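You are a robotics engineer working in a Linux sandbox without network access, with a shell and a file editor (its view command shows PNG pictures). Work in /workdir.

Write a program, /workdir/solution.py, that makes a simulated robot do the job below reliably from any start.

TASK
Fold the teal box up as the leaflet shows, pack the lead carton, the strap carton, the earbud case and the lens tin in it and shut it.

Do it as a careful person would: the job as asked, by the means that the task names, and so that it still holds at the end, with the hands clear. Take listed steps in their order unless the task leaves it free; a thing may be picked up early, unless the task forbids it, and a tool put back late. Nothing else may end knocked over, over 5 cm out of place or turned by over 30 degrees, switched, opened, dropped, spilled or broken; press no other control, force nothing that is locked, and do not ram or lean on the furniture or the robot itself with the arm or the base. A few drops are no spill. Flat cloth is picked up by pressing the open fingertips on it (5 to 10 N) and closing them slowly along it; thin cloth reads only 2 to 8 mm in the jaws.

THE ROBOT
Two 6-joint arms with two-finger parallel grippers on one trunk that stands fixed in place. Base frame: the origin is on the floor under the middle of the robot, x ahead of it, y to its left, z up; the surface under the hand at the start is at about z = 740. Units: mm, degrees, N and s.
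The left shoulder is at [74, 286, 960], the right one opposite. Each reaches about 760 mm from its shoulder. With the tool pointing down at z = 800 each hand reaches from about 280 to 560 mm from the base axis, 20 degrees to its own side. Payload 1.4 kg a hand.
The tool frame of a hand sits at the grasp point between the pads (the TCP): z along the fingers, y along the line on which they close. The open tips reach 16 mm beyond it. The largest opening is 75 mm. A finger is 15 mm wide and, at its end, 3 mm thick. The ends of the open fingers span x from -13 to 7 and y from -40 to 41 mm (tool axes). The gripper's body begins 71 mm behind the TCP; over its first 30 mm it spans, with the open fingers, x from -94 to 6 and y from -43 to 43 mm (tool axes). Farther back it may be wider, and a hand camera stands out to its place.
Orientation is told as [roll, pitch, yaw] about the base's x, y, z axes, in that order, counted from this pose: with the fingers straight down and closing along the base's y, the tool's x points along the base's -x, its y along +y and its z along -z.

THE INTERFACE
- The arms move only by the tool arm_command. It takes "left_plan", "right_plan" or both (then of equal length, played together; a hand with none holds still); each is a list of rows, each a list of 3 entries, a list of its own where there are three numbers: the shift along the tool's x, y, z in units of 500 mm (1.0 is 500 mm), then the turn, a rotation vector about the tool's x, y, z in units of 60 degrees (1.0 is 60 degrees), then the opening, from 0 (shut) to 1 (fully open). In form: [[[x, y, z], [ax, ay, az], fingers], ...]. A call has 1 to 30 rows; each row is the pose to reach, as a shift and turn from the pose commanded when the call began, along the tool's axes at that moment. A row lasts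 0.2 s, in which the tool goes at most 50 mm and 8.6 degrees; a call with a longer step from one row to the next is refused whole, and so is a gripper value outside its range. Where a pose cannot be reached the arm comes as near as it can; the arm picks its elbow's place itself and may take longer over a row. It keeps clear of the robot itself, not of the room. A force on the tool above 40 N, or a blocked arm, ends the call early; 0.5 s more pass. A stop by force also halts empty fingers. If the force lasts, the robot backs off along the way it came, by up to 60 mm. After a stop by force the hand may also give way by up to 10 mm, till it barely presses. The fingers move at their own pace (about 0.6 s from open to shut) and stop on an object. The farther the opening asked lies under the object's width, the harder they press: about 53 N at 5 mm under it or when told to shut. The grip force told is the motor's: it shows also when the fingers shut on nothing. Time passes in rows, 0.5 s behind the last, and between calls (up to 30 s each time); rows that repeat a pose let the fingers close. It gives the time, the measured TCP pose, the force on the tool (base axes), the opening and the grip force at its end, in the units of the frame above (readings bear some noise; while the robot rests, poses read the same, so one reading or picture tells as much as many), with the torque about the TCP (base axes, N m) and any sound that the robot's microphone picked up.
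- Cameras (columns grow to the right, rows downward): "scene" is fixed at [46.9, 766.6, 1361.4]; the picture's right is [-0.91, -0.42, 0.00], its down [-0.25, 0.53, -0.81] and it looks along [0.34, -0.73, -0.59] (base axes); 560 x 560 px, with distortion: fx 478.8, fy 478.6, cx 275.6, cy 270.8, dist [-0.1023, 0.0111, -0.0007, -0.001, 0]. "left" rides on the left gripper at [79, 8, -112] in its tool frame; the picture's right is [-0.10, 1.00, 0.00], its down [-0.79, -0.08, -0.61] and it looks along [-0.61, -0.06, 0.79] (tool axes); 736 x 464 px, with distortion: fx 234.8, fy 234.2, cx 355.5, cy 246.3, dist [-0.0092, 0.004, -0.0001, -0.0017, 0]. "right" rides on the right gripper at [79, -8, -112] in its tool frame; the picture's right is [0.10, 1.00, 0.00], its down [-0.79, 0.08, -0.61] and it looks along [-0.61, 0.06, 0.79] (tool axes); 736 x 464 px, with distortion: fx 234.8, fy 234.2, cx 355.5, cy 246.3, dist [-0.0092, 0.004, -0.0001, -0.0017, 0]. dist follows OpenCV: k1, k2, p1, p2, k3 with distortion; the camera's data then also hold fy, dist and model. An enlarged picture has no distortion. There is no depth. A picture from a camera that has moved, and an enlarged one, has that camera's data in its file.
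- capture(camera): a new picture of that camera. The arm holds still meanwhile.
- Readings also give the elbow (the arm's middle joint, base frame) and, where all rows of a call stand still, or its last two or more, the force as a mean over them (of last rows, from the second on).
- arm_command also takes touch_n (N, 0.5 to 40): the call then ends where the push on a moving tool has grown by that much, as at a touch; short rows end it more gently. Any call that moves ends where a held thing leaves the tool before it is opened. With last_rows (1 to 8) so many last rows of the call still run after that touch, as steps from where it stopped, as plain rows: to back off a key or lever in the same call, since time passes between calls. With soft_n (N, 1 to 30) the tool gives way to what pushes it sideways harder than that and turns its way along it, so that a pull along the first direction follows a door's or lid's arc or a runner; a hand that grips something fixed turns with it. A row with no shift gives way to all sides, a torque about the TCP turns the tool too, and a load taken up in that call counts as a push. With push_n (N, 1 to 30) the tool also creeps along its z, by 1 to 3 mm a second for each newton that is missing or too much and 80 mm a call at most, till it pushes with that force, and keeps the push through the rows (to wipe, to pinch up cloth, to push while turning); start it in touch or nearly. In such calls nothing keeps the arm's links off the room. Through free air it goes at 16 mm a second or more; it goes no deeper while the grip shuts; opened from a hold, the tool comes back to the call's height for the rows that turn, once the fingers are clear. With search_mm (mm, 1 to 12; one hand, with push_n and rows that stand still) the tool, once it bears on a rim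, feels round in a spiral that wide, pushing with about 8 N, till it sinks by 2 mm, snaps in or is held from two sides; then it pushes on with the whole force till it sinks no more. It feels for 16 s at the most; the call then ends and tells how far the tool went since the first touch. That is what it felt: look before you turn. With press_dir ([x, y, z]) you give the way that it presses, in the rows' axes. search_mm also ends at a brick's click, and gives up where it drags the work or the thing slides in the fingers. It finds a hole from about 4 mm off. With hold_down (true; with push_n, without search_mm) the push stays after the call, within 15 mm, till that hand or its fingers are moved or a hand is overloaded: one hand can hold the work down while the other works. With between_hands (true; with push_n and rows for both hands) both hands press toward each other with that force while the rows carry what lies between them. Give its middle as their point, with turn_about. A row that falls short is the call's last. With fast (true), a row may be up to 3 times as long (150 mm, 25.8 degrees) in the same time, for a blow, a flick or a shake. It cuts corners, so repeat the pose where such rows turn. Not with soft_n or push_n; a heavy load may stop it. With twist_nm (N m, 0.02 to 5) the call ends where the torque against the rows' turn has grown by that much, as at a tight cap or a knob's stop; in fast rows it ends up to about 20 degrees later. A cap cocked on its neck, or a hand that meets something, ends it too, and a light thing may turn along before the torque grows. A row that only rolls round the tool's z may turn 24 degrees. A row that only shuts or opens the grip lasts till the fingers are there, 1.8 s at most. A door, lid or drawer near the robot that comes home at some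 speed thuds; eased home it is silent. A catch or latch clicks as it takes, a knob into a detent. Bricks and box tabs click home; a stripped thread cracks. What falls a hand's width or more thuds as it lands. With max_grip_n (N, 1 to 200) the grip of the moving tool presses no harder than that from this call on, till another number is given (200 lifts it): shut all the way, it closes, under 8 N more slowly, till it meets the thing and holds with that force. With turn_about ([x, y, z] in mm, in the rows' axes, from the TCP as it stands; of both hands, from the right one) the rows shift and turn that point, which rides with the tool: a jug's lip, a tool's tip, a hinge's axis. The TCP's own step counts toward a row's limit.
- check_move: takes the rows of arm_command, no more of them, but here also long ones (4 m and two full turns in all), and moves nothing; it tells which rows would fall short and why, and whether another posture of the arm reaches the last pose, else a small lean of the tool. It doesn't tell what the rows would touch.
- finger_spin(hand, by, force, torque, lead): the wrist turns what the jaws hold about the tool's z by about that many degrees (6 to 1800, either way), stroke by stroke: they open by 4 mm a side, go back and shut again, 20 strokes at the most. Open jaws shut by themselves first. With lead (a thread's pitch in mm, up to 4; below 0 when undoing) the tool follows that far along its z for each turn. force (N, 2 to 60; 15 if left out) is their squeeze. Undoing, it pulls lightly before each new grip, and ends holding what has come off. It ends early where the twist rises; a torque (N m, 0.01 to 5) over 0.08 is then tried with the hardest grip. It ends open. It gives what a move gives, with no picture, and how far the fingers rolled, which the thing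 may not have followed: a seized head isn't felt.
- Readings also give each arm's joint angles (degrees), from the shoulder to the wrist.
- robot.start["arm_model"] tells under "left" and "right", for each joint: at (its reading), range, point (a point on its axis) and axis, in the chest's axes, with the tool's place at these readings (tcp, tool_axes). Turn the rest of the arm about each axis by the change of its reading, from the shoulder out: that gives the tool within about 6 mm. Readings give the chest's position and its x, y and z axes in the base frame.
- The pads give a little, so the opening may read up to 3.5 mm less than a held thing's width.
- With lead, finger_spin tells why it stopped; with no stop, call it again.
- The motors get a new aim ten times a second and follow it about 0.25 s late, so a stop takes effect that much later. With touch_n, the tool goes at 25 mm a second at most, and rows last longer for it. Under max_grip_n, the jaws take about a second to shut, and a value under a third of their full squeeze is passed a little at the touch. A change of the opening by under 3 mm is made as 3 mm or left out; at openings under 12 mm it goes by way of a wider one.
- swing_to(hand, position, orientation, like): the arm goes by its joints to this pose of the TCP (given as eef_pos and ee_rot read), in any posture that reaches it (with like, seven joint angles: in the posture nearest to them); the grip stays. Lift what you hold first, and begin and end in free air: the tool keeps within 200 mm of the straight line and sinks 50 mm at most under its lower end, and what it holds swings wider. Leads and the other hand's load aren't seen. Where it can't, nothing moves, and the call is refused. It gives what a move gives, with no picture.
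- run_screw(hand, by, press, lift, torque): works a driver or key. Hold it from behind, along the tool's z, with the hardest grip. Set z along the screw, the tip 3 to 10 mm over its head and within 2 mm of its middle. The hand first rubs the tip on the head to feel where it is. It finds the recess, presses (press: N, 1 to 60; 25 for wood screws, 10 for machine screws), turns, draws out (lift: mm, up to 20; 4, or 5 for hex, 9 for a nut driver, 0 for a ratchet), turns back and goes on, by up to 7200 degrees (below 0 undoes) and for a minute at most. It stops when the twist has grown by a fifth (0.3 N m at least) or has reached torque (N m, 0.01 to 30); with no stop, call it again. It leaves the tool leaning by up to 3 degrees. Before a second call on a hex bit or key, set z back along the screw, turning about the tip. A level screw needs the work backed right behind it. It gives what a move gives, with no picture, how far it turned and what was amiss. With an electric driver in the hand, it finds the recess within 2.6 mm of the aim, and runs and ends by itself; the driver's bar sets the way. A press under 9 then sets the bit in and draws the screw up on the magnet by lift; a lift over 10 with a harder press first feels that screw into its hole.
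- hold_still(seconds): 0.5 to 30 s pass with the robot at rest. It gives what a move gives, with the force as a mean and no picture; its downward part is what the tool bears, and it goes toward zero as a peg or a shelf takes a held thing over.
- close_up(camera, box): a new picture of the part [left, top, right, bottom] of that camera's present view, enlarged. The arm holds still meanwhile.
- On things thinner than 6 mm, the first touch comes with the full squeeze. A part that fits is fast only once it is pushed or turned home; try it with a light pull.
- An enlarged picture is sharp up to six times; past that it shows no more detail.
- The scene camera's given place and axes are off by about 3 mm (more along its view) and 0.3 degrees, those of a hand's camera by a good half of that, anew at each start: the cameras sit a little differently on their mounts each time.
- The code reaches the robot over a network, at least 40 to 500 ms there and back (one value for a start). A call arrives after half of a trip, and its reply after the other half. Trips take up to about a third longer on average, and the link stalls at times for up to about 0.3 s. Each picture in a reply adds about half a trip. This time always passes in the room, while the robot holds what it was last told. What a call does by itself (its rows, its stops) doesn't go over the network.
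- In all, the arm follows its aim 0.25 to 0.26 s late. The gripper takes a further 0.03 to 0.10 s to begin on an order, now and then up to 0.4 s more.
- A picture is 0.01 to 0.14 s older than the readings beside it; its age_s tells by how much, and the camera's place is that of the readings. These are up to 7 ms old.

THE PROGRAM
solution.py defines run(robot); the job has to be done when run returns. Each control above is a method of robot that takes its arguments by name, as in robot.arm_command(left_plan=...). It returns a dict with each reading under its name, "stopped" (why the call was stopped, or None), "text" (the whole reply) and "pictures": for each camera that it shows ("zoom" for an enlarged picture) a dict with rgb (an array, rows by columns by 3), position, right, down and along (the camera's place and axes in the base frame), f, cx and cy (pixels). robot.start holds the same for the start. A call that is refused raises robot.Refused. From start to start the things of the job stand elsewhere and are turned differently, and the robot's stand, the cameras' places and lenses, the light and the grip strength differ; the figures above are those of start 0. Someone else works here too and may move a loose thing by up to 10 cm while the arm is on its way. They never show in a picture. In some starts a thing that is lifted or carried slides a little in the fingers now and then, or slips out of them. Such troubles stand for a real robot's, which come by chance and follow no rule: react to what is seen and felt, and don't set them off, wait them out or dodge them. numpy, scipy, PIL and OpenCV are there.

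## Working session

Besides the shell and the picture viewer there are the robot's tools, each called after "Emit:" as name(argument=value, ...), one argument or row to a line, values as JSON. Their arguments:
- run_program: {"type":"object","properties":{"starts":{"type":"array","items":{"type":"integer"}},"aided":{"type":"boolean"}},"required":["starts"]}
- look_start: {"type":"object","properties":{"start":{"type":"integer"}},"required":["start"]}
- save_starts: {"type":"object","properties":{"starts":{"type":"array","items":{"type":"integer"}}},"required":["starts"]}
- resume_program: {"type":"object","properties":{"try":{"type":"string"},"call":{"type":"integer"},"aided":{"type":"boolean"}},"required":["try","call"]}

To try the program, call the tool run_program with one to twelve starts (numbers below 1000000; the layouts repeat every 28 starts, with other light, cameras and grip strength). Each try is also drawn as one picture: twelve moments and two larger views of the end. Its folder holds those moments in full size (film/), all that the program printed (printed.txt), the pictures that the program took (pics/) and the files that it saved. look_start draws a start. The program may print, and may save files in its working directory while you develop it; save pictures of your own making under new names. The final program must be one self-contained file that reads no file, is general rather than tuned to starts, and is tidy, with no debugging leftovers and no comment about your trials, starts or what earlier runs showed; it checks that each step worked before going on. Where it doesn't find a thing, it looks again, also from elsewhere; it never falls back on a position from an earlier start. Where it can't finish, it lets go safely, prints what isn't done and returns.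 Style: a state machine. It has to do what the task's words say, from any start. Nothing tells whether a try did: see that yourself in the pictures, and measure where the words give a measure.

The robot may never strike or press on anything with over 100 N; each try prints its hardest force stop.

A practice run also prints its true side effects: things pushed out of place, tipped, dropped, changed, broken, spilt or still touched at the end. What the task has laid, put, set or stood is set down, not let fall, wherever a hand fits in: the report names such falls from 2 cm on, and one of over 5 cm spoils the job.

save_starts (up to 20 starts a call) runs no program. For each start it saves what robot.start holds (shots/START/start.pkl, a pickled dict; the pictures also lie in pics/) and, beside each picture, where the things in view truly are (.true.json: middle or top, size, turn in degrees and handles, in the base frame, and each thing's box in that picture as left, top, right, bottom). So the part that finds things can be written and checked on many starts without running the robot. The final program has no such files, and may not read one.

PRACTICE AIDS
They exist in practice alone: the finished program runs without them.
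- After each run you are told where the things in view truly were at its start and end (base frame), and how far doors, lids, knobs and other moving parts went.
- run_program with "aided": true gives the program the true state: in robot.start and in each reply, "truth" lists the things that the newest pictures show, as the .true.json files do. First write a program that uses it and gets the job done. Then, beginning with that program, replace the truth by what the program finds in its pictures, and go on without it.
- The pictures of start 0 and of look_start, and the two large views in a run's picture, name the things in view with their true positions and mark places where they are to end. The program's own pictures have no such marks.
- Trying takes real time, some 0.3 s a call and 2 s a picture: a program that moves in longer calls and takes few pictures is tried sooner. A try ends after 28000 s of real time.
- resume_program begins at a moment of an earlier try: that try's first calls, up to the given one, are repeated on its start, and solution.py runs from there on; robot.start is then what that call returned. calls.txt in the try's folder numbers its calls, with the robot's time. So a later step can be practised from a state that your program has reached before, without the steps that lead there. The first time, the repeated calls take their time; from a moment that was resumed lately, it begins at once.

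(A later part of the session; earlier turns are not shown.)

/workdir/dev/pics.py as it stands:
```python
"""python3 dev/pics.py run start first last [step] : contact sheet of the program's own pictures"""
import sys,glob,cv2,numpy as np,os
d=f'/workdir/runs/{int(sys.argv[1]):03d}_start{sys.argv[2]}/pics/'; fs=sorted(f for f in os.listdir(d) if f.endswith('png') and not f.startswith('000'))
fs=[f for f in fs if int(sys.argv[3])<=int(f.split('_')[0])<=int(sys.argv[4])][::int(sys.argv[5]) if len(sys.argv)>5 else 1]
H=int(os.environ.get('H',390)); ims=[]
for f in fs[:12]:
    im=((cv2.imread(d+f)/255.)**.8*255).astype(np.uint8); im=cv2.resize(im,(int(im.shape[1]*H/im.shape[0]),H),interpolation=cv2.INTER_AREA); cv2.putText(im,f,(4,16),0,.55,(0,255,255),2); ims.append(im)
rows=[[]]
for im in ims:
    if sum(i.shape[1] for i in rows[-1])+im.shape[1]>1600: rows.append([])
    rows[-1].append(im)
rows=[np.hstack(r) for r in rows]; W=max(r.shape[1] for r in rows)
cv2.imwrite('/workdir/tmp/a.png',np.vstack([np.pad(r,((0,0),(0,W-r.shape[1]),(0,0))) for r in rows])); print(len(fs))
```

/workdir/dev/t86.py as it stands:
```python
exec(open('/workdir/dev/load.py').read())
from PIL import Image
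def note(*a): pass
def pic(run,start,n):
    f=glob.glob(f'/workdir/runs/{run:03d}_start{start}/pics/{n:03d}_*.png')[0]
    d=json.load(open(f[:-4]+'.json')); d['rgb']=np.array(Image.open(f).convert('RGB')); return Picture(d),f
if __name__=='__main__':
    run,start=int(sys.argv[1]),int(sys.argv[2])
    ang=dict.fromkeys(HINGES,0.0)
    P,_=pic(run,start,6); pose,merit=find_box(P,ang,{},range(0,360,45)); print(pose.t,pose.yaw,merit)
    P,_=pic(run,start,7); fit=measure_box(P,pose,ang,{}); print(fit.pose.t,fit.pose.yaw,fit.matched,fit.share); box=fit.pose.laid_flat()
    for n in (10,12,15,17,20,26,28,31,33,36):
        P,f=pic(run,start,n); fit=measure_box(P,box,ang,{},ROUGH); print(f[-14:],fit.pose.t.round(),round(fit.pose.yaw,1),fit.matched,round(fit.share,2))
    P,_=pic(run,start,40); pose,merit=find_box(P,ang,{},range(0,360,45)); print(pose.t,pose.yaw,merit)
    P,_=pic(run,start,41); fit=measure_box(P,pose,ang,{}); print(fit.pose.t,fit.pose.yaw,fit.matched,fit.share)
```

View /workdir/tmp/a.png

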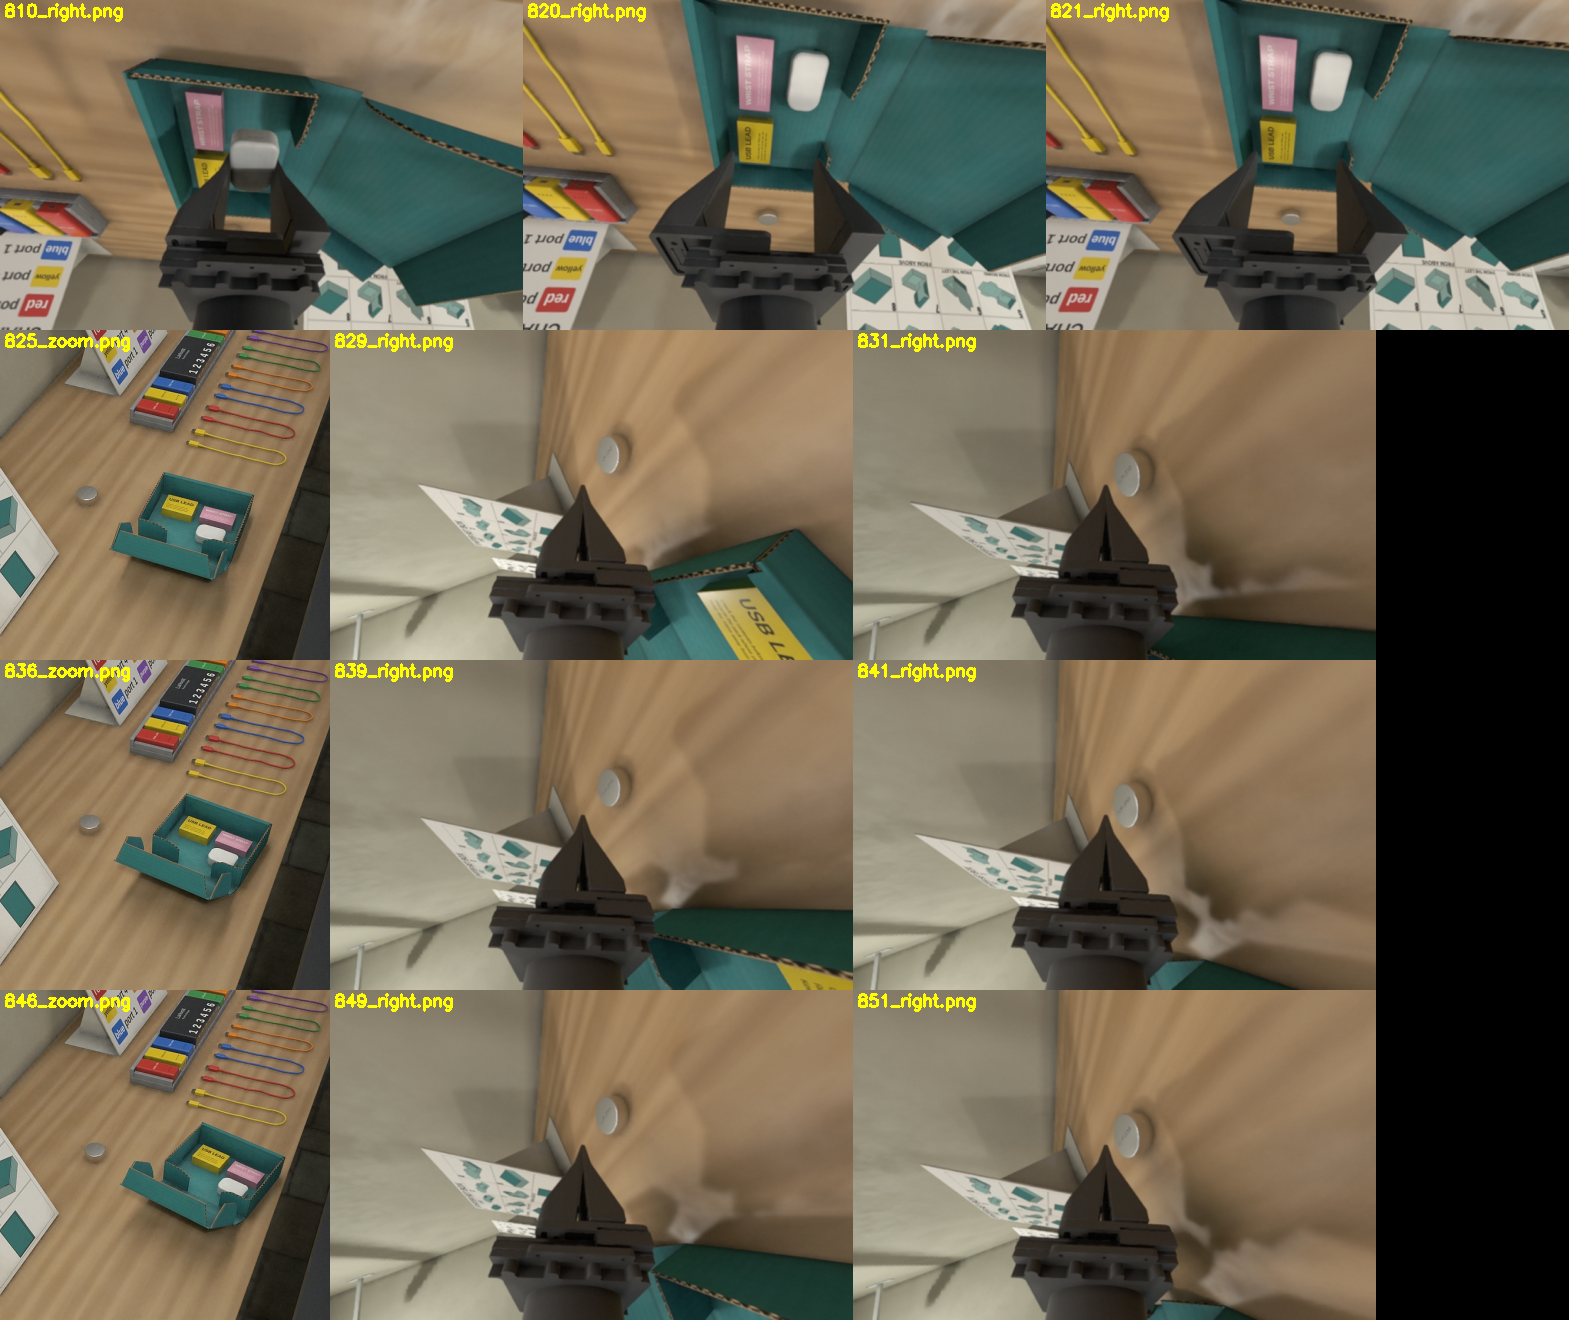

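```bash
cd /workdir && sed -n '1,/^def roll_over/p' src/e_folds.py
```

```text
# -------------------------------------------------------------------- folds

NEAR = -U               # the box's side that faces the robot while it is folded

STANDS = 76.0           # angle from which a side wall or an ear counts as folded
WING_IN = 82.0          # the same for a wing
EAR = (-80, 120)        # the angles at which an ear may be found

# Where the box stands for each step (x, y, turn), for a table's edge at each x of EDGES.
EDGES = (210, 300, 350)
STANCES = {
    "left side": ((390, 160, 30), (469, 160, 30), (507, 160, 40)),
    "right side": ((380, 160, 30), (385, 160, 30), (444, 160, 40)),
    "back ears": ((375, 130, -5), (378, 130, -5), (408, 135, -3)),
    "left front ear": ((376, 25, -15), (380, 25, -15), (400, 10, -16)),
    "right front ear": ((380, 14, -7), (380, 14, -7), (398, -20, -10)),
    "front": ((380, 14, -7), (380, 14, -7), (402, 10, -7)),
    "lid": ((420, -40, 0),) * 3,
    "left wing": ((502, -58, 13),) * 3,
    "right wing": ((440, -30, 32),) * 3,
}
BLANK_STANCES = list(STANCES)[:6]       # in these the front wall still lies on the table
BLANK = np.concatenate(card_outlines(dict.fromkeys(HINGES, 0.0)))


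def stance(bench, name):
    return Frame.on_table(*(np.interp(bench.edge, EDGES, values) for values in zip(*STANCES[name])))


def short_of_leaflet(bench, pose):
    """The pose, drawn towards the robot till the flat blank keeps off the back of the table."""
    limit = max(595, bench.edge + 355, bench.box(BLANK)[:, 0].max())
    return Frame(t=-U * max(pose(BLANK)[:, 0].max() - limit, 0)) @ pose


def set_up(bench, name):
    """Make room, and bring the box to where a step needs it, by a side wall that stands."""
    goal = stance(bench, name)

    def way(option):
        grip = side_grip(*option)
        held, off = grip.at(), grip.at(back=55)
        return [off, held, *bench.on_the_way(held, goal)[::-1], bench.on_the_way(off, goal)[-1]]

    def side_grip(wall, lean, side):
        return Grip(bench, wall, PANELS[wall].hinge + PANELS[wall].outward * 36, PANELS[wall].outward, V * side, lean)

    clear_way(bench)
    for slack in (1.0, 1.0, 1.4, 1.8):      # the scene's camera and the hand's may differ by more than the least slack
        distance, angle = apart(bench.box, goal)
        if distance < 13 * slack and angle < 4 * slack:
            return
        walls = [wall for wall in ("left side", "right side") if bench.angles[wall] > STANDS - 6]
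        grip = side_grip(*bench.choose(bench.left, way, product(walls, (10, 20, 0, 30), (1, -1))))
        grasp(bench, bench.left, grip)
        bench.carry(bench.left, goal)
        let_go(bench, bench.left, grip, {})
        bench.locate()
    raise Trouble("the box does not come to its place")


def pointing_at(spot, leans, distance):
    """Views of a spot on the box, the best first."""
    return [drawn_back(At(spot, leaning(side, lean), 0.0), distance) for side in (NEAR, V, -NEAR, -V) for lean in leans]


def from_above(name):
    spot = PANELS[name].hinge
    return pointing_at(vec(np.sign(spot[0]) * 85, spot[1], 30), (5, 0, 15, 25, -10), 130)


class Grip:
    """A hold on a panel by its two faces, given as it would be on the flat blank."""

    def __init__(self, bench, name, spot, come_from, camera_side, lean):
        self.bench, self.name = bench, name
        z = -come_from * cos(lean) - camera_side * sin(lean)
        x = camera_side * cos(lean) - come_from * sin(lean)
        self.frame = Frame(np.array([x, np.cross(z, x), z]).T, vec(*spot[:2], CARD / 2))

    def at(self, angles={}, gap=0.0, push=ZERO, back=0.0):
        """The way point for these angles of the hinges, drawn back along the fingers."""
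        frame = self.bench.panel(self.name, **angles) @ self.frame
        return At(frame(-W * back), frame.R, gap, push)

    def ready(self, angles={}, back=0.0):
        """The way point for open fingers about the panel as it stands, with the hand turned as for these angles."""
        return drawn_back(self.at(angles, 44.0)._replace(tip=self.at().tip), back)


class Flap:
    """A panel that lies on the table, with the place on its free edge where a hand takes it."""

    def __init__(self, hinges, edge, camera_side):
        self.hinges, self.name, self.camera_side = hinges, list(hinges)[-1], camera_side   # hinges: shares of a bend
        root = PANELS[list(hinges)[0]]
        self.edge, self.out, self.axis = vec(*edge[:2], 0), root.outward, root.axis
        self.length = (self.edge - root.hinge) @ self.out

    def bent(self, angle):
        return {name: angle * share for name, share in self.hinges.items()}

    def angle(self, bench):
        return sum(bench.angles[name] for name in self.hinges)

    def edge_at(self, bench, angle):
        return bench.panel(self.name, **self.bent(angle))(self.edge)

    def measure(self, bench, arm, low, high):
        others = self.angle(bench) - bench.angles[self.name]
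        bench.look(arm, {self.name: (low - others, high - others)})
        bench.angles.update(self.bent(self.angle(bench)))


def pinch_up(bench, arm, flap, steepest):
    """Raise a flap's edge: one fingertip holds the card down, the other takes the edge up."""
    length, out = flap.length, flap.out
    wide = min(OPEN, length + 23)

    def outer(roll, gap, height=0.0, force=0.0, share=1.0):
        at = finger(flap.edge + out * 7 + W * (height + 6 * sin(lean)),
                    turn(flap.axis, roll) @ leaning(flap.camera_side, lean), out, gap, -W * force)
        return at._replace(lever=at.lever * share)

    def inner(roll, force, gap=length - 8, share=1.0):
        tip = flap.edge - out * (span - 7) + W * (CARD + 6 * sin(lean) + 3 * sin(max(roll, 0)))
        at = finger(tip, turn(flap.axis, roll) @ leaning(flap.camera_side, lean), -out, span, -W * force)
        return at._replace(gap=gap, lever=at.lever * share)

    span = length + 16
    for top, lean in product(range(steepest, 19, -4), (0, 6, 12, 18, 24)):
        if arm.reaches(bench.box, [outer(-3, wide, 60), outer(-6, wide, force=9), inner(-2, 23), inner(top, 23)]):
            break
    else:
        raise Trouble(f"the {arm.name} hand cannot reach the edge of the {flap.name}")
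    bench.travel(arm, outer(-3, wide, 60))
    bench.look(arm)
    bench.move(arm, outer(-3, wide, 9))
    bench.arms.settle(arm)
    bench.bear_down(arm, outer(-3, wide, share=0), 9)
    bench.move(arm, outer(-3, length + 7, force=9, share=0), outer(-6, length + 7, force=9),
               outer(-6, span, force=9), outer(-2, span, force=9, share=0))
    force = bench.bear_down(arm, inner(-2, 0, span, 0.7), 23)
    bench.move(arm, *[inner(-2, force, share=0.7)] * 4, inner(0, force), inner(5, force), spin=2, max_grip_n=9)
    note("squeeze", top, lean, arm.opening - length, arm.squeeze, arm.force)
    span = arm.opening
    if span > length - 4:
        bench.move(arm, inner(7, force), inner(top, force), spin=2, max_grip_n=15)
        note("rolled", arm.opening - length, arm.squeeze, arm.force)
        bench.wait()
        bench.move(arm, inner(top * KEPT, force), spin=4)
    bench.move(arm, At(gap=wide, push=-W * 8), At(push=ZERO), max_grip_n=200)
    bench.move(arm, At(bench.tip(arm) + out * 8 + W * 25), outer(0, wide, 70))
    bench.angles.update(flap.bent(top * KEPT))
    flap.measure(bench, arm, 0, 50)


def take(bench, arm, flap, tilt, lean):
    """Close the fingers on a raised flap while rising with it, till it lies between the pads."""
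    start = flap.angle(bench) - 1
    R = turn(flap.axis, -tilt) @ leaning(flap.camera_side, lean)
    down = turn(flap.axis, -tilt) @ -W
    bite = min((flap.edge_at(bench, start)[2] - 6 * sin(abs(lean)) * cos(tilt) - 0.5) / cos(tilt), 14)
    wide = min(OPEN, flap.length * cos(start + tilt) + 16)

    def at(angle, gap, force=np.interp(start + tilt, (15, 45), (13, 4)), shift=ZERO):
        tip = flap.edge_at(bench, angle) + down * bite + shift
        return finger(tip, R, flap.out, gap, -W * force)._replace(lever=ZERO)

    bench.travel(arm, at(start, wide, 0, flap.out * 6 + W * 60))
    bench.look(arm)
    bench.move(arm, at(start, wide, 0, flap.out * 6 + W * 12))
    bench.arms.settle(arm)
    way, angle = [at(start, wide, 2, flap.out * 6), at(start, wide - 10)], start
    for gap in np.arange(wide - 14, 12, -3.5):
        way.append(at(angle, gap))
        angle = max(start, np.degrees(np.arctan2(bite, gap) + np.arcsin(CARD / np.hypot(bite, gap))) - tilt)
    way += [at(min(angle + 5, 90 - tilt), 0.0)] * 3 + [at(90 - tilt, 0.0, 4)]
    bench.misses[flap.name] += 1
    bench.move(arm, *way, speed=4)
    if arm.opening > CARD + 2:      # the fingers have stopped on the card while it was still aslant
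        bench.move(arm, At(gap=arm.opening + 3), At(), *[At(gap=0.0)] * 4)
    note("taken", bite, arm.opening, arm.squeeze, arm.force)
    bench.check_grip(arm)
    bench.misses[flap.name] = 0
    bench.angles.update(flap.bent(90 - tilt))
    return Grip(bench, flap.name, flap.edge - flap.out * bite, flap.out, flap.camera_side, lean)


def grasp(bench, arm, grip, angles={}, back=55.0):
    """Come at a standing panel along the fingers, and close them on it."""
    bench.travel(arm, grip.ready(angles, back))
    bench.look(arm)
    close_on(bench, arm, grip, angles)


def close_on(bench, arm, grip, angles):
    bench.move(arm, grip.ready(angles, 42), grip.ready(angles))
    bench.arms.settle(arm)
    bench.move(arm, *[grip.ready(angles)._replace(gap=0.0)] * 3, grip.at(angles), speed=8)
    bench.check_grip(arm)


def let_go(bench, arm, grip, angles, back=55.0, gap=30.0):
    """Follow the card as it springs back to these angles, open, and draw back."""
    bench.angles.update(angles)
    bench.move(arm, grip.at(), grip.at(gap=gap), grip.at(gap=gap), spin=5, speed=8)
    bench.move(arm, grip.at(gap=gap, back=back))


def get_hold_of(bench, arm, flap):
    """Raise a flap's edge till a finger can get under it, and higher if that has just failed."""
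    if bench.misses[flap.name] and flap.angle(bench) < 20:
        pinch_up(bench, arm, flap, 36)
    for steepest in (36, 36, 28, 32, 28, 36):
        if flap.angle(bench) < 13:
            pinch_up(bench, arm, flap, steepest)
    if flap.angle(bench) < 10:
        raise Trouble(f"the edge of the {flap.name} does not come up")


def lay_over(bench, arm, grip, flap, hand_top, goal):
    """Fold a gripped wall inwards as far as the hand turns, then on with one finger, and come back."""
    name = flap.name
    radius = (grip.frame.t - PANELS[name].hinge) @ flap.out

    def force(angle):
        down = min(24, 6.0 * angle / (radius * (max(-cos(angle), 0) + 0.25 * sin(angle))))
        return -(W + 0.22 * flap.out) * down

    def tight(angle, share):
        return grip.at({name: angle}, push=force(angle) * share)

    def loose(angle):
        back = turn(flap.axis, angle) @ -W
        return finger(grip.at({name: angle}).tip + back * CARD / 2, grip.at({name: hand_top}).R, back, 14, force(angle))

    first = bench.angles[name]
    bench.move(arm, *[tight(a, np.interp(a, (first, 110), (0.3, 1))) for a in np.linspace(first, hand_top, 6)[1:]], spin=4)
    bench.move(arm, *[loose(a) for a in np.linspace(hand_top + 4, goal, 5)], loose(goal), speed=3)
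    bench.wait()
    bench.move(arm, *[loose(a) for a in np.linspace(goal, hand_top, 4)[1:]], *[tight(hand_top, 0.7)] * 2, speed=4)
    bench.move(arm, *[tight(a, np.interp(a, (90, hand_top), (0.1, 0.7))) for a in np.linspace(hand_top, 90, 4)[1:]], spin=5)


def side_flap(name, camera_side):
    wall = PANELS[name]
    return Flap({name: 1.0}, wall.hinge + wall.outward * wall.length + camera_side * 25, camera_side)


def ears_of(side):
    return [name for name in HINGES if PANELS[name].parent == side]


def take_options(flap, tilt, lean):
    """Way points that stand for those of taking a flap."""
    R = turn(flap.axis, -tilt) @ leaning(flap.camera_side, lean)
    return [At(flap.edge - flap.out * 25, R, push=-W * 13), At(flap.edge - flap.out * 25 + W * 70, R)]


def turning(bench):
    """The poses through which the blank goes, anticlockwise, till its lid points to the left."""
    yaws = np.linspace(bench.box.yaw % 360, 348, 9)[1:] if abs(bench.box.yaw) > 60 else ()
    return [short_of_leaflet(bench, Frame.on_table(max(400, bench.edge + 150), 170, yaw)) for yaw in yaws]


def turn_round(bench):
    """Turn a blank whose lid points to the right, by the side wall that faces the robot."""
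    arm, flap, poses = bench.left, side_flap("right side", -V), turning(bench)

    def way(option):
        held = Grip(bench, flap.name, flap.edge - flap.out * 10, flap.out, -V, option[1]).at({flap.name: 98})
        return take_options(flap, *option) + [bench.on_the_way(held, pose)[-1] for pose in poses]

    clear_way(bench)
    get_hold_of(bench, arm, flap)
    grip = take(bench, arm, flap, *bench.choose(arm, way, product((15, 8, 0), (0, -8, -16, 8))))
    bench.angles[flap.name] = 98
    bench.move(arm, grip.at(push=ZERO))
    for pose in poses:
        bench.carry(arm, pose)
    let_go(bench, arm, grip, {}, gap=44.0)
    bench.angles[flap.name] *= KEPT


def fold_side(bench, name):
    """Stand a side wall up."""
    arm, flap, goal = bench.left, side_flap(name, V), stance(bench, name)

    def way(option):
        hand_top, tilt, lean = option
        grip = Grip(bench, name, flap.edge - flap.out * 10, flap.out, V, lean)
        return [bench.on_the_way(grip.at({name: hand_top}), goal)[-1], *take_options(flap, tilt, lean)]

    if name == "right side" or flap.angle(bench) > STANDS - 6:
        set_up(bench, name)
    else:
        clear_way(bench)
        edge = np.clip(bench.box(flap.edge), (max(300, bench.edge + 30), 60, 0), (370, 205, TABLE_Z))
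        bench.slide(short_of_leaflet(bench, Frame(bench.box.R, edge - bench.box.R @ flap.edge)).t)
    get_hold_of(bench, arm, flap)
    hand_top, tilt, lean = bench.choose(arm, way, product((135, 130, 125, 120), (15, 8, 0), (0, 8, 16, 24)))
    note("side", hand_top, tilt, lean)
    if flap.angle(bench) > 62:
        grip = Grip(bench, name, flap.edge - flap.out * 10, flap.out, V, lean)
        grasp(bench, arm, grip, {name: max(flap.angle(bench), 80)})
        bench.angles[name] = max(flap.angle(bench), 80)
    else:
        grip = take(bench, arm, flap, tilt, lean)
    if max(vec(*apart(bench.box, goal)) / (15, 5)) > 1:
        bench.carry(arm, goal)
    farthest = 155
    for last_round in (False, False, True):
        lay_over(bench, arm, grip, flap, hand_top, farthest)
        let_go(bench, arm, grip, {name: 88, **dict.fromkeys(ears_of(name), -20)})
        bench.look(arm, {name: (60, 104), **dict.fromkeys(ears_of(name), (-60, 10))})
        if last_round or bench.angles[name] > 84.5:
            return
        farthest += min(90 - bench.angles[name], 11)
        close_on(bench, arm, grip, {})


def twist_plan(bench, arm, name, spot, come_from, goal, leans):
    """The grip with which the hand turns a standing panel farthest towards the goal, and its first and last angle."""
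    angle, outward = bench.angles[name], PANELS[name].outward
    plans = []
    for spare, lean, ahead, camera_side in product((SPARE, STRETCHED), leans, (0, 15, 28), (outward, -outward)):
        grip = Grip(bench, name, spot, come_from, camera_side, lean)
        first = last = angle + np.clip(goal - angle, -ahead, ahead)
        if arm.reaches(bench.box, [grip.ready({name: first}, 50), grip.ready({name: first}), grip.at({name: first})], spare):
            for further in np.linspace(first, goal, int(abs(goal - first) / 8) + 2)[1:]:
                if not arm.reaches(bench.box, [grip.at({name: further})], spare):
                    break
                last = further
            if last == goal:
                return grip, first, last
            plans.append((grip, first, last))
    if not plans:
        raise Trouble(f"the {arm.name} hand cannot reach the {name}")
    return min(plans, key=lambda plan: abs(goal - plan[2]))


def twist(bench, arm, grip, first, last):
    """Turn a gripped panel on its crease, let the crease set, and let the panel go."""
    name, rest = grip.name, max(last * KEPT, first)
    note(name, first, last, np.degrees(np.arcsin(grip.frame.R[:, 2] @ PANELS[name].outward)))
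    bench.move(arm, *[grip.at({name: angle}) for angle in np.linspace(first, last, 12)], grip.at({name: last}))
    bench.wait()
    note("twisted", arm.opening, (arm.joints - arm.aim)[-1])
    bench.check_grip(arm)
    bench.move(arm, *[grip.at({name: angle}) for angle in np.linspace(last, rest, 6)])
    let_go(bench, arm, grip, {name: rest}, back=50)


def fold_ear(bench, name):
    """Turn an ear inwards; the other hand holds the box."""
    ear, end = PANELS[name], name.split()[1]
    side = PANELS[ear.parent]
    arm, holder, held = (bench.right, bench.left, V * 200) if end == "front" else (bench.left, bench.right, vec(15, -160, 0))
    leans = (0, 10, -10, 20) if ear.parent == "left side" else (10, 16, 0, 22)     # keeps the finger's back off the wall
    set_up(bench, name if end == "front" else "back ears")
    bench.examine({name: EAR}, from_above(name))
    bench.hold(holder, held, 12)
    for _ in range(2):
        if bench.angles[name] < STANDS + 4:
            spot = side.hinge + side.outward * 28 + ear.outward * 113
            grip, first, last = twist_plan(bench, arm, name, spot, side.outward, 152, leans)
            grasp(bench, arm, grip, {name: first}, back=50)
            twist(bench, arm, grip, first, last)


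ROLL_OVER = Flap({"top": 0.2, "inner": 0.8}, vec(0, -187.5), NEAR)


def hold_by_back(bench):
    """Have the left hand hold the box down, well away from the front wall; returns the force told."""
    if bench.angles["back"] > 15:
        return bench.press_on(bench.left, At(vec(0, 50, CARD + 2), turn(U, -15) @ leaning(NEAR, 12), 0.0), 20)
    return bench.hold(bench.left, V * 110, 20, leans=(30, 35, 25, 20))


def raise_front(bench):
    """Fold the front wall up by the edge of its roll-over."""
    arm, holder, flap = bench.right, bench.left, ROLL_OVER

    def hinges(front, slope):
        return {"front": front, **flap.bent(slope - front)}

    def way(option):
        top, lean = option
        return take_options(flap, 15, lean) + [
            Grip(bench, "inner", flap.edge - flap.out * 12, flap.out, NEAR, lean).at(hinges(90, top))]

    def at(front, slope, push, down):
        point = grip.at(hinges(front, slope), push=V * push - W * down)
        return point._replace(lever=bench.panel("front", front=front)(PANELS["top"].hinge) - point.tip)

    set_up(bench, "front")
    get_hold_of(bench, arm, Flap(flap.hinges, flap.edge + NEAR * 22, NEAR))     # the finger's back passes between the ears
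    force = hold_by_back(bench)
    top, lean = bench.choose(arm, way, product((110, 105, 100, 95), (0, 8, 16, 24)))
    note("front", top, lean)
    grip = take(bench, arm, flap, 15, lean)
    up = [at(a, np.interp(a, (0, 45), (75, top)), np.interp(a, (0, 35), (0, 6)), 4) for a in range(9, 91, 9)]
    bench.against(arm, up, holder, force, speed=4, spin=3)
    bench.wait(5)
    down = [at(a, top - (90 - a) * 0.6, np.interp(a, (53, 90), (0, 4)), 2) for a in (80, 70, 60, 53)]
    bench.against(arm, down, holder, force, speed=5, spin=4)
    let_go(bench, arm, grip, hinges(53, top - 22))
    bench.angles.update(front=43, top=8, inner=33)


# front wall, its top, inner wall, the finger's distance from the crease, the hand's tilt, its opening, its push
ROLL = ((62, 6, 40, 38, 20, 56, 1.5), (75, 8, 50, 38, 20, 56, 3), (83, 11, 62, 38, 20, 56, 3), (88, 15, 75, 38, 20, 56, 4),
        (90, 15, 95, 38, 15, 52, 5), (90, 15, 110, 39, 8, 46, 6), (90, 18, 125, 41, 0, 40, 6))


def roll_over(bench, arm, along):
```

```bash
cd /workdir && ls runs/142_start141/pics | grep png | awk -F_ '$1>=440 && $1<=600' | tr '\n' ' '; echo; awk '$2>=1460 && $2<=1760' runs/142_start141/calls.txt | tr '\n' ';'; ls dev; cat dev/e67.py; cat dev/rebuild.py; cat dev/mk.py
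```

```text
440_scene.png 441_zoom.png 444_right.png 446_zoom.png 449_right.png 464_right.png 468_right.png 482_right.png 485_left.png 493_right.png 506_scene.png 507_zoom.png 510_right.png 512_zoom.png 515_right.png 519_left.png 526_right.png 542_scene.png 543_zoom.png 546_right.png 548_zoom.png 551_left.png 557_right.png 575_scene.png 576_zoom.png 579_right.png 581_zoom.png 584_left.png 594_scene.png 595_zoom.png 598_right.png 600_zoom.png 
518 1460.7 s arm_command;519 1461.9 s arm_command;520 1468.7 s arm_command;521 1471.2 s arm_command;522 1476.3 s arm_command;523 1476.4 s capture;524 1477.0 s close_up;525 1492.8 s arm_command;526 1493.7 s arm_command;527 1493.8 s capture;528 1507.3 s arm_command;529 1507.4 s close_up;530 1515.3 s arm_command;531 1516.3 s arm_command;532 1516.5 s capture;533 1518.5 s arm_command;534 1519.5 s arm_command;535 1521.0 s arm_command;536 1525.7 s arm_command;537 1532.3 s hold_still;538 1536.4 s arm_command;539 1539.2 s arm_command;540 1540.5 s arm_command;541 1546.7 s arm_command;542 1546.9 s capture;543 1547.8 s close_up;544 1556.7 s arm_command;545 1557.6 s arm_command;546 1557.7 s capture;547 1566.0 s arm_command;548 1566.2 s close_up;549 1574.7 s arm_command;550 1575.8 s arm_command;551 1576.0 s capture;552 1578.4 s arm_command;553 1580.7 s arm_command;554 1584.3 s hold_still;555 1587.4 s arm_command;556 1588.7 s arm_command;557 1590.3 s arm_command;558 1591.4 s arm_command;559 1591.5 s capture;560 1593.4 s arm_command;561 1595.0 s arm_command;562 1596.7 s arm_command;563 1602.2 s arm_command;564 1603.0 s swing_to;565 1604.5 s arm_command;566 1605.4 s arm_command;567 1606.2 s swing_to;568 1606.4 s capture;569 1607.3 s close_up;570 1617.4 s arm_command;571 1618.3 s arm_command;572 1618.4 s capture;573 1624.1 s arm_command;574 1634.7 s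 arm_command;575 1635.5 s arm_command;576 1635.7 s capture;577 1641.3 s arm_command;578 1646.9 s arm_command;579 1647.8 s arm_command;580 1648.6 s swing_to;581 1650.1 s arm_command;582 1651.1 s arm_command;583 1651.9 s swing_to;584 1652.1 s close_up;585 1658.3 s arm_command;586 1659.4 s arm_command;587 1659.6 s capture;588 1661.4 s arm_command;589 1663.0 s arm_command;590 1664.7 s arm_command;591 1670.2 s arm_command;592 1671.0 s swing_to;593 1672.5 s arm_command;594 1673.3 s arm_command;595 1674.2 s swing_to;596 1674.4 s capture;597 1675.2 s close_up;598 1684.4 s arm_command;599 1685.3 s arm_command;600 1685.4 s capture;601 1691.0 s arm_command;602 1700.1 s arm_command;603 1700.9 s arm_command;604 1701.1 s capture;605 1706.7 s arm_command;606 1711.7 s arm_command;607 1712.5 s arm_command;608 1713.4 s swing_to;609 1714.8 s arm_command;610 1715.7 s arm_command;611 1716.6 s swing_to;612 1716.7 s close_up;613 1723.0 s arm_command;614 1724.0 s arm_command;615 1724.2 s capture;616 1726.1 s arm_command;617 1727.8 s arm_command;618 1729.5 s arm_command;619 1734.9 s arm_command;620 1735.8 s swing_to;621 1737.2 s arm_command;622 1738.1 s arm_command;623 1739.0 s swing_to;624 1739.1 s capture;625 1740.0 s close_up;626 1750.0 s arm_command;627 1750.9 s arm_command;628 1751.0 s capture;629 1756.6 s arm_command;bench_looks.py
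build.py
cal1.py
cal2.py
cal3.py
dry.py
dryall.sh
e1.py
e10.py
e11.py
e12.py
e13.py
e14.py
e15.py
e16.py
e17.py
e18.py
e19.py
e2.py
e20.py
e21.py
e22.py
e23.py
e24.py
e25.py
e26.py
e27.py
e28.py
e29.py
e3.py
e30.py
e31.py
e32.py
e33.py
e34.py
e35.py
e36.py
e37.py
e38.py
e39.py
e4.py
e40.py
e41.py
e42.py
e43.py
e44.py
e45.py
e46.py
e47.py
e48.py
e49.py
e5.py
e50.py
e51.py
e52.py
e53.py
e54.py
e55.py
e56.py
e57.py
e58.py
e59.py
e6.py
e60.py
e61.py
e62.py
e63.py
e64.py
e65.py
e66.py
e67.py
e7.py
e8.py
e9.py
ed.py
ends.py
ev.py
fit0.py
fits.py
full.py
harness.py
l.sh
lib0.py
lib1.py
lid0.py
load.py
mc.py
mk.py
model0.py
o.py
out.py
p1.py
p2.py
p3.py
p4.py
part.py
pics.py
rebuild.py
rect.py
sheet.py
stock.py
sum.py
t1.py
t10.py
t11.py
t12.py
t13.py
t14.py
t140.py
t141.py
t15.py
t16.py
t17.py
t18.py
t19.py
t2.py
t20.py
t21.py
t22.py
t23.py
t24.py
t25.py
t3.py
t30.py
t31.py
t32.py
t33.py
t34.py
t35.py
t36.py
t37.py
t38.py
t39.py
t4.py
t40.py
t41.py
t42.py
t43.py
t44.py
t45.py
t46.py
t47.py
t48.py
t49.py
t5.py
t50.py
t51.py
t52.py
t53.py
t54.py
t57.py
t58.py
t6.py
t60.py
t61.py
t62.py
t63.py
t64.py
t65.py
t7.py
t70.py
t71.py
t72.py
t73.py
t74.py
t75.py
t76.py
t77.py
t78.py
t79.py
t8.py
t80.py
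t81.py
t82.py
t83.py
t84.py
t85.py
t86.py
t87.py
t88.py
t89.py
t9.py
t90.py
top.py
tops.py
v.py
def run(robot):
    global SHOWN
    G=taken_up(robot,480,**{k:v for k,v in LOCKED.items()})
    SHOWN=['front','top','inner','back']
    G.examine(STATES['lock the front wall'].ranges,AT_FRONT)
    traced(G,'crease_back',20,zoom=((0,-40,60),360))
    crease_back(G); G.park(G.left)
    G.examine(STATES['crease the back wall'].ranges,AT_LID)
    traced(G,'raise_back',20,zoom=((0,-40,60),360))
    raise_back(G); G.park(G.left,G.right)
    G.examine(LID,AT_LID)
"""python3 dev/rebuild.py run start : calibration of an unaided run from its pictures -> state_0.pkl in its folder"""
__name__='x'; exec(open('/workdir/dev/t86.py').read())
import os
run,start=int(sys.argv[1]),int(sys.argv[2]); d=f'/workdir/runs/{run:03d}_start{start}/'
st=pickle.load(open(f'/workdir/shots/{start}/start.pkl','rb'))
pics=sorted((f for f in os.listdir(d+'pics') if f.endswith('png') and not f.startswith('000')),key=lambda f:int(f.split('_')[0]))
class R:
    start=st
    class Refused(Exception): pass
G=Bench(R); A=G.arms
mount={h:getattr(G,h).reading.inverse()@Picture(st['pictures'][h]).camera for h in HANDS}
def play(steps,**o):
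    for arm,own in steps.items(): arm.aim=own[-1][0]; arm.joints=arm.aim
A.play=play; G.rise=lambda *a:None
def picture(camera,box=None):
    f=pics.pop(0); assert f.endswith(('zoom' if box is not None else camera)+'.png'),(f,camera)
    P,_=pic(run,start,int(f.split('_')[0]))
    if camera in HANDS:
        arm=getattr(G,camera); arm.reading=P.camera@mount[camera].inverse()
        off=arm.chain.offsets; arm.chain.offsets=np.zeros(6); arm.joints,miss=arm.chain.inverse(arm.reading,arm.aim); arm.chain.offsets=off
    P.camera=(getattr(G,camera).correction() if camera in HANDS else A.scene_correction)@P.camera
    return P
A.picture=picture
def note(*a): print(*a)
look_round(G)
D={k:v for k,v in G.__dict__.items() if k not in('arms','rise')}; D['scene']={k:v for k,v in G.scene.data.items() if k!='rgb'}
pickle.dump(dump(dict(D,n=0,truth={},clicks=2,scene_correction=A.scene_correction,state='')),open(d+'state_0.pkl','wb'))
import sys,glob
st=None
if len(sys.argv)>2:
    t,s=sys.argv[2].split(':')
    st=open(f'runs/{int(t):03d}_start{s}/state_{sys.argv[3]}.pkl','rb').read()
src='\n\n\n'.join(open(f).read().strip('\n') for f in sorted(glob.glob('src/[a-y]_*.py')))+f'\nSTATE={st!r}\n'+open('dev/harness.py').read()+open(f'dev/{sys.argv[1]}.py').read()
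open('solution.py','w').write(src)
```

```bash
cd /workdir && H=380 python3 dev/pics.py 142 141 506 584
```

```text
18
```

Emit:
save_starts(
  starts=[141,143],
)

```text
shots/141: start.pkl, pics/000_scene.true.json, pics/000_right.true.json, pics/000_left.true.json
shots/143: start.pkl, pics/000_scene.true.json, pics/000_right.true.json, pics/000_left.true.json
```

View /workdir/tmp/a.png

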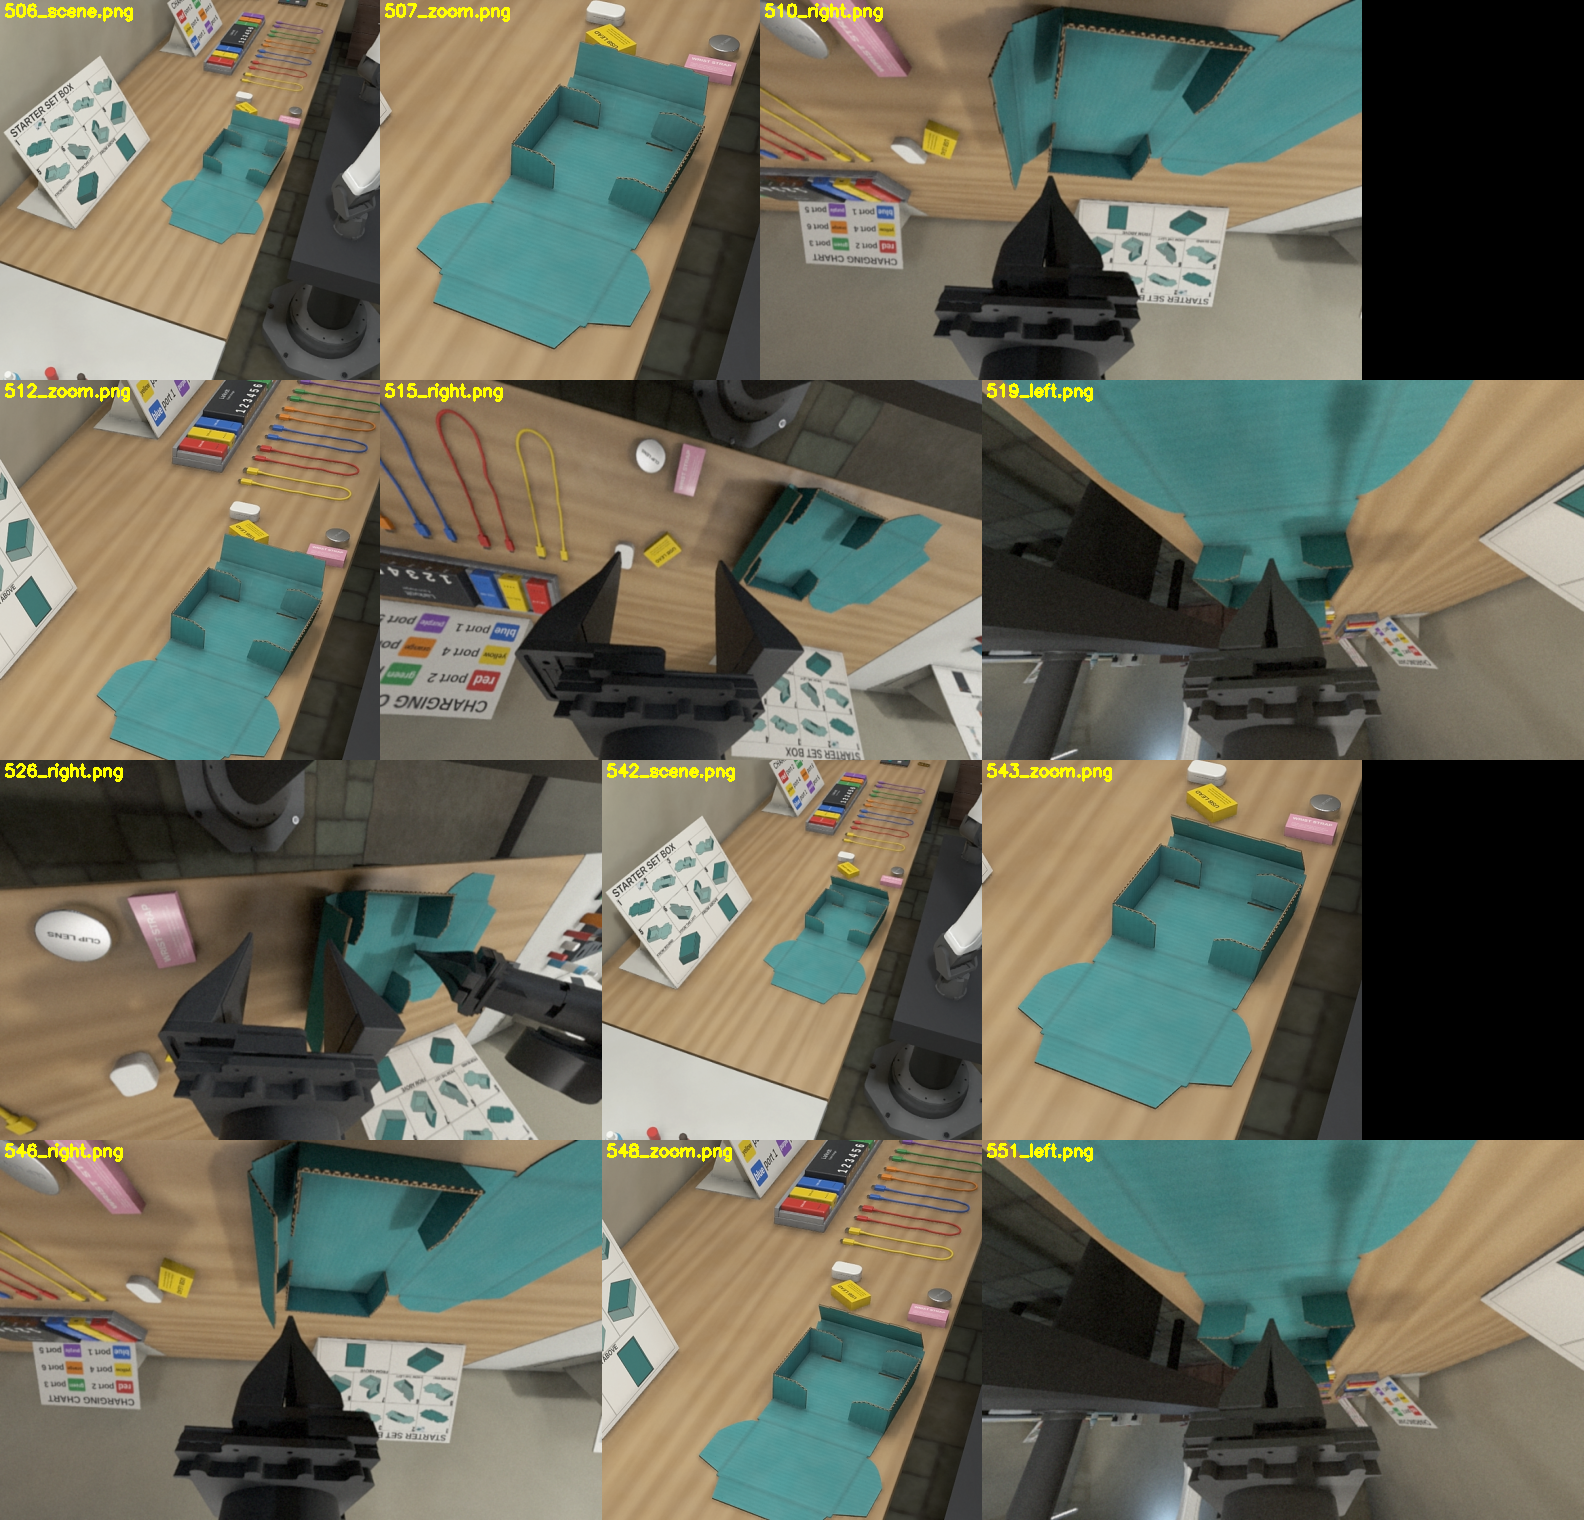

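```bash
cd /workdir && H=380 python3 dev/pics.py 142 141 581 650
```

```text
16
```

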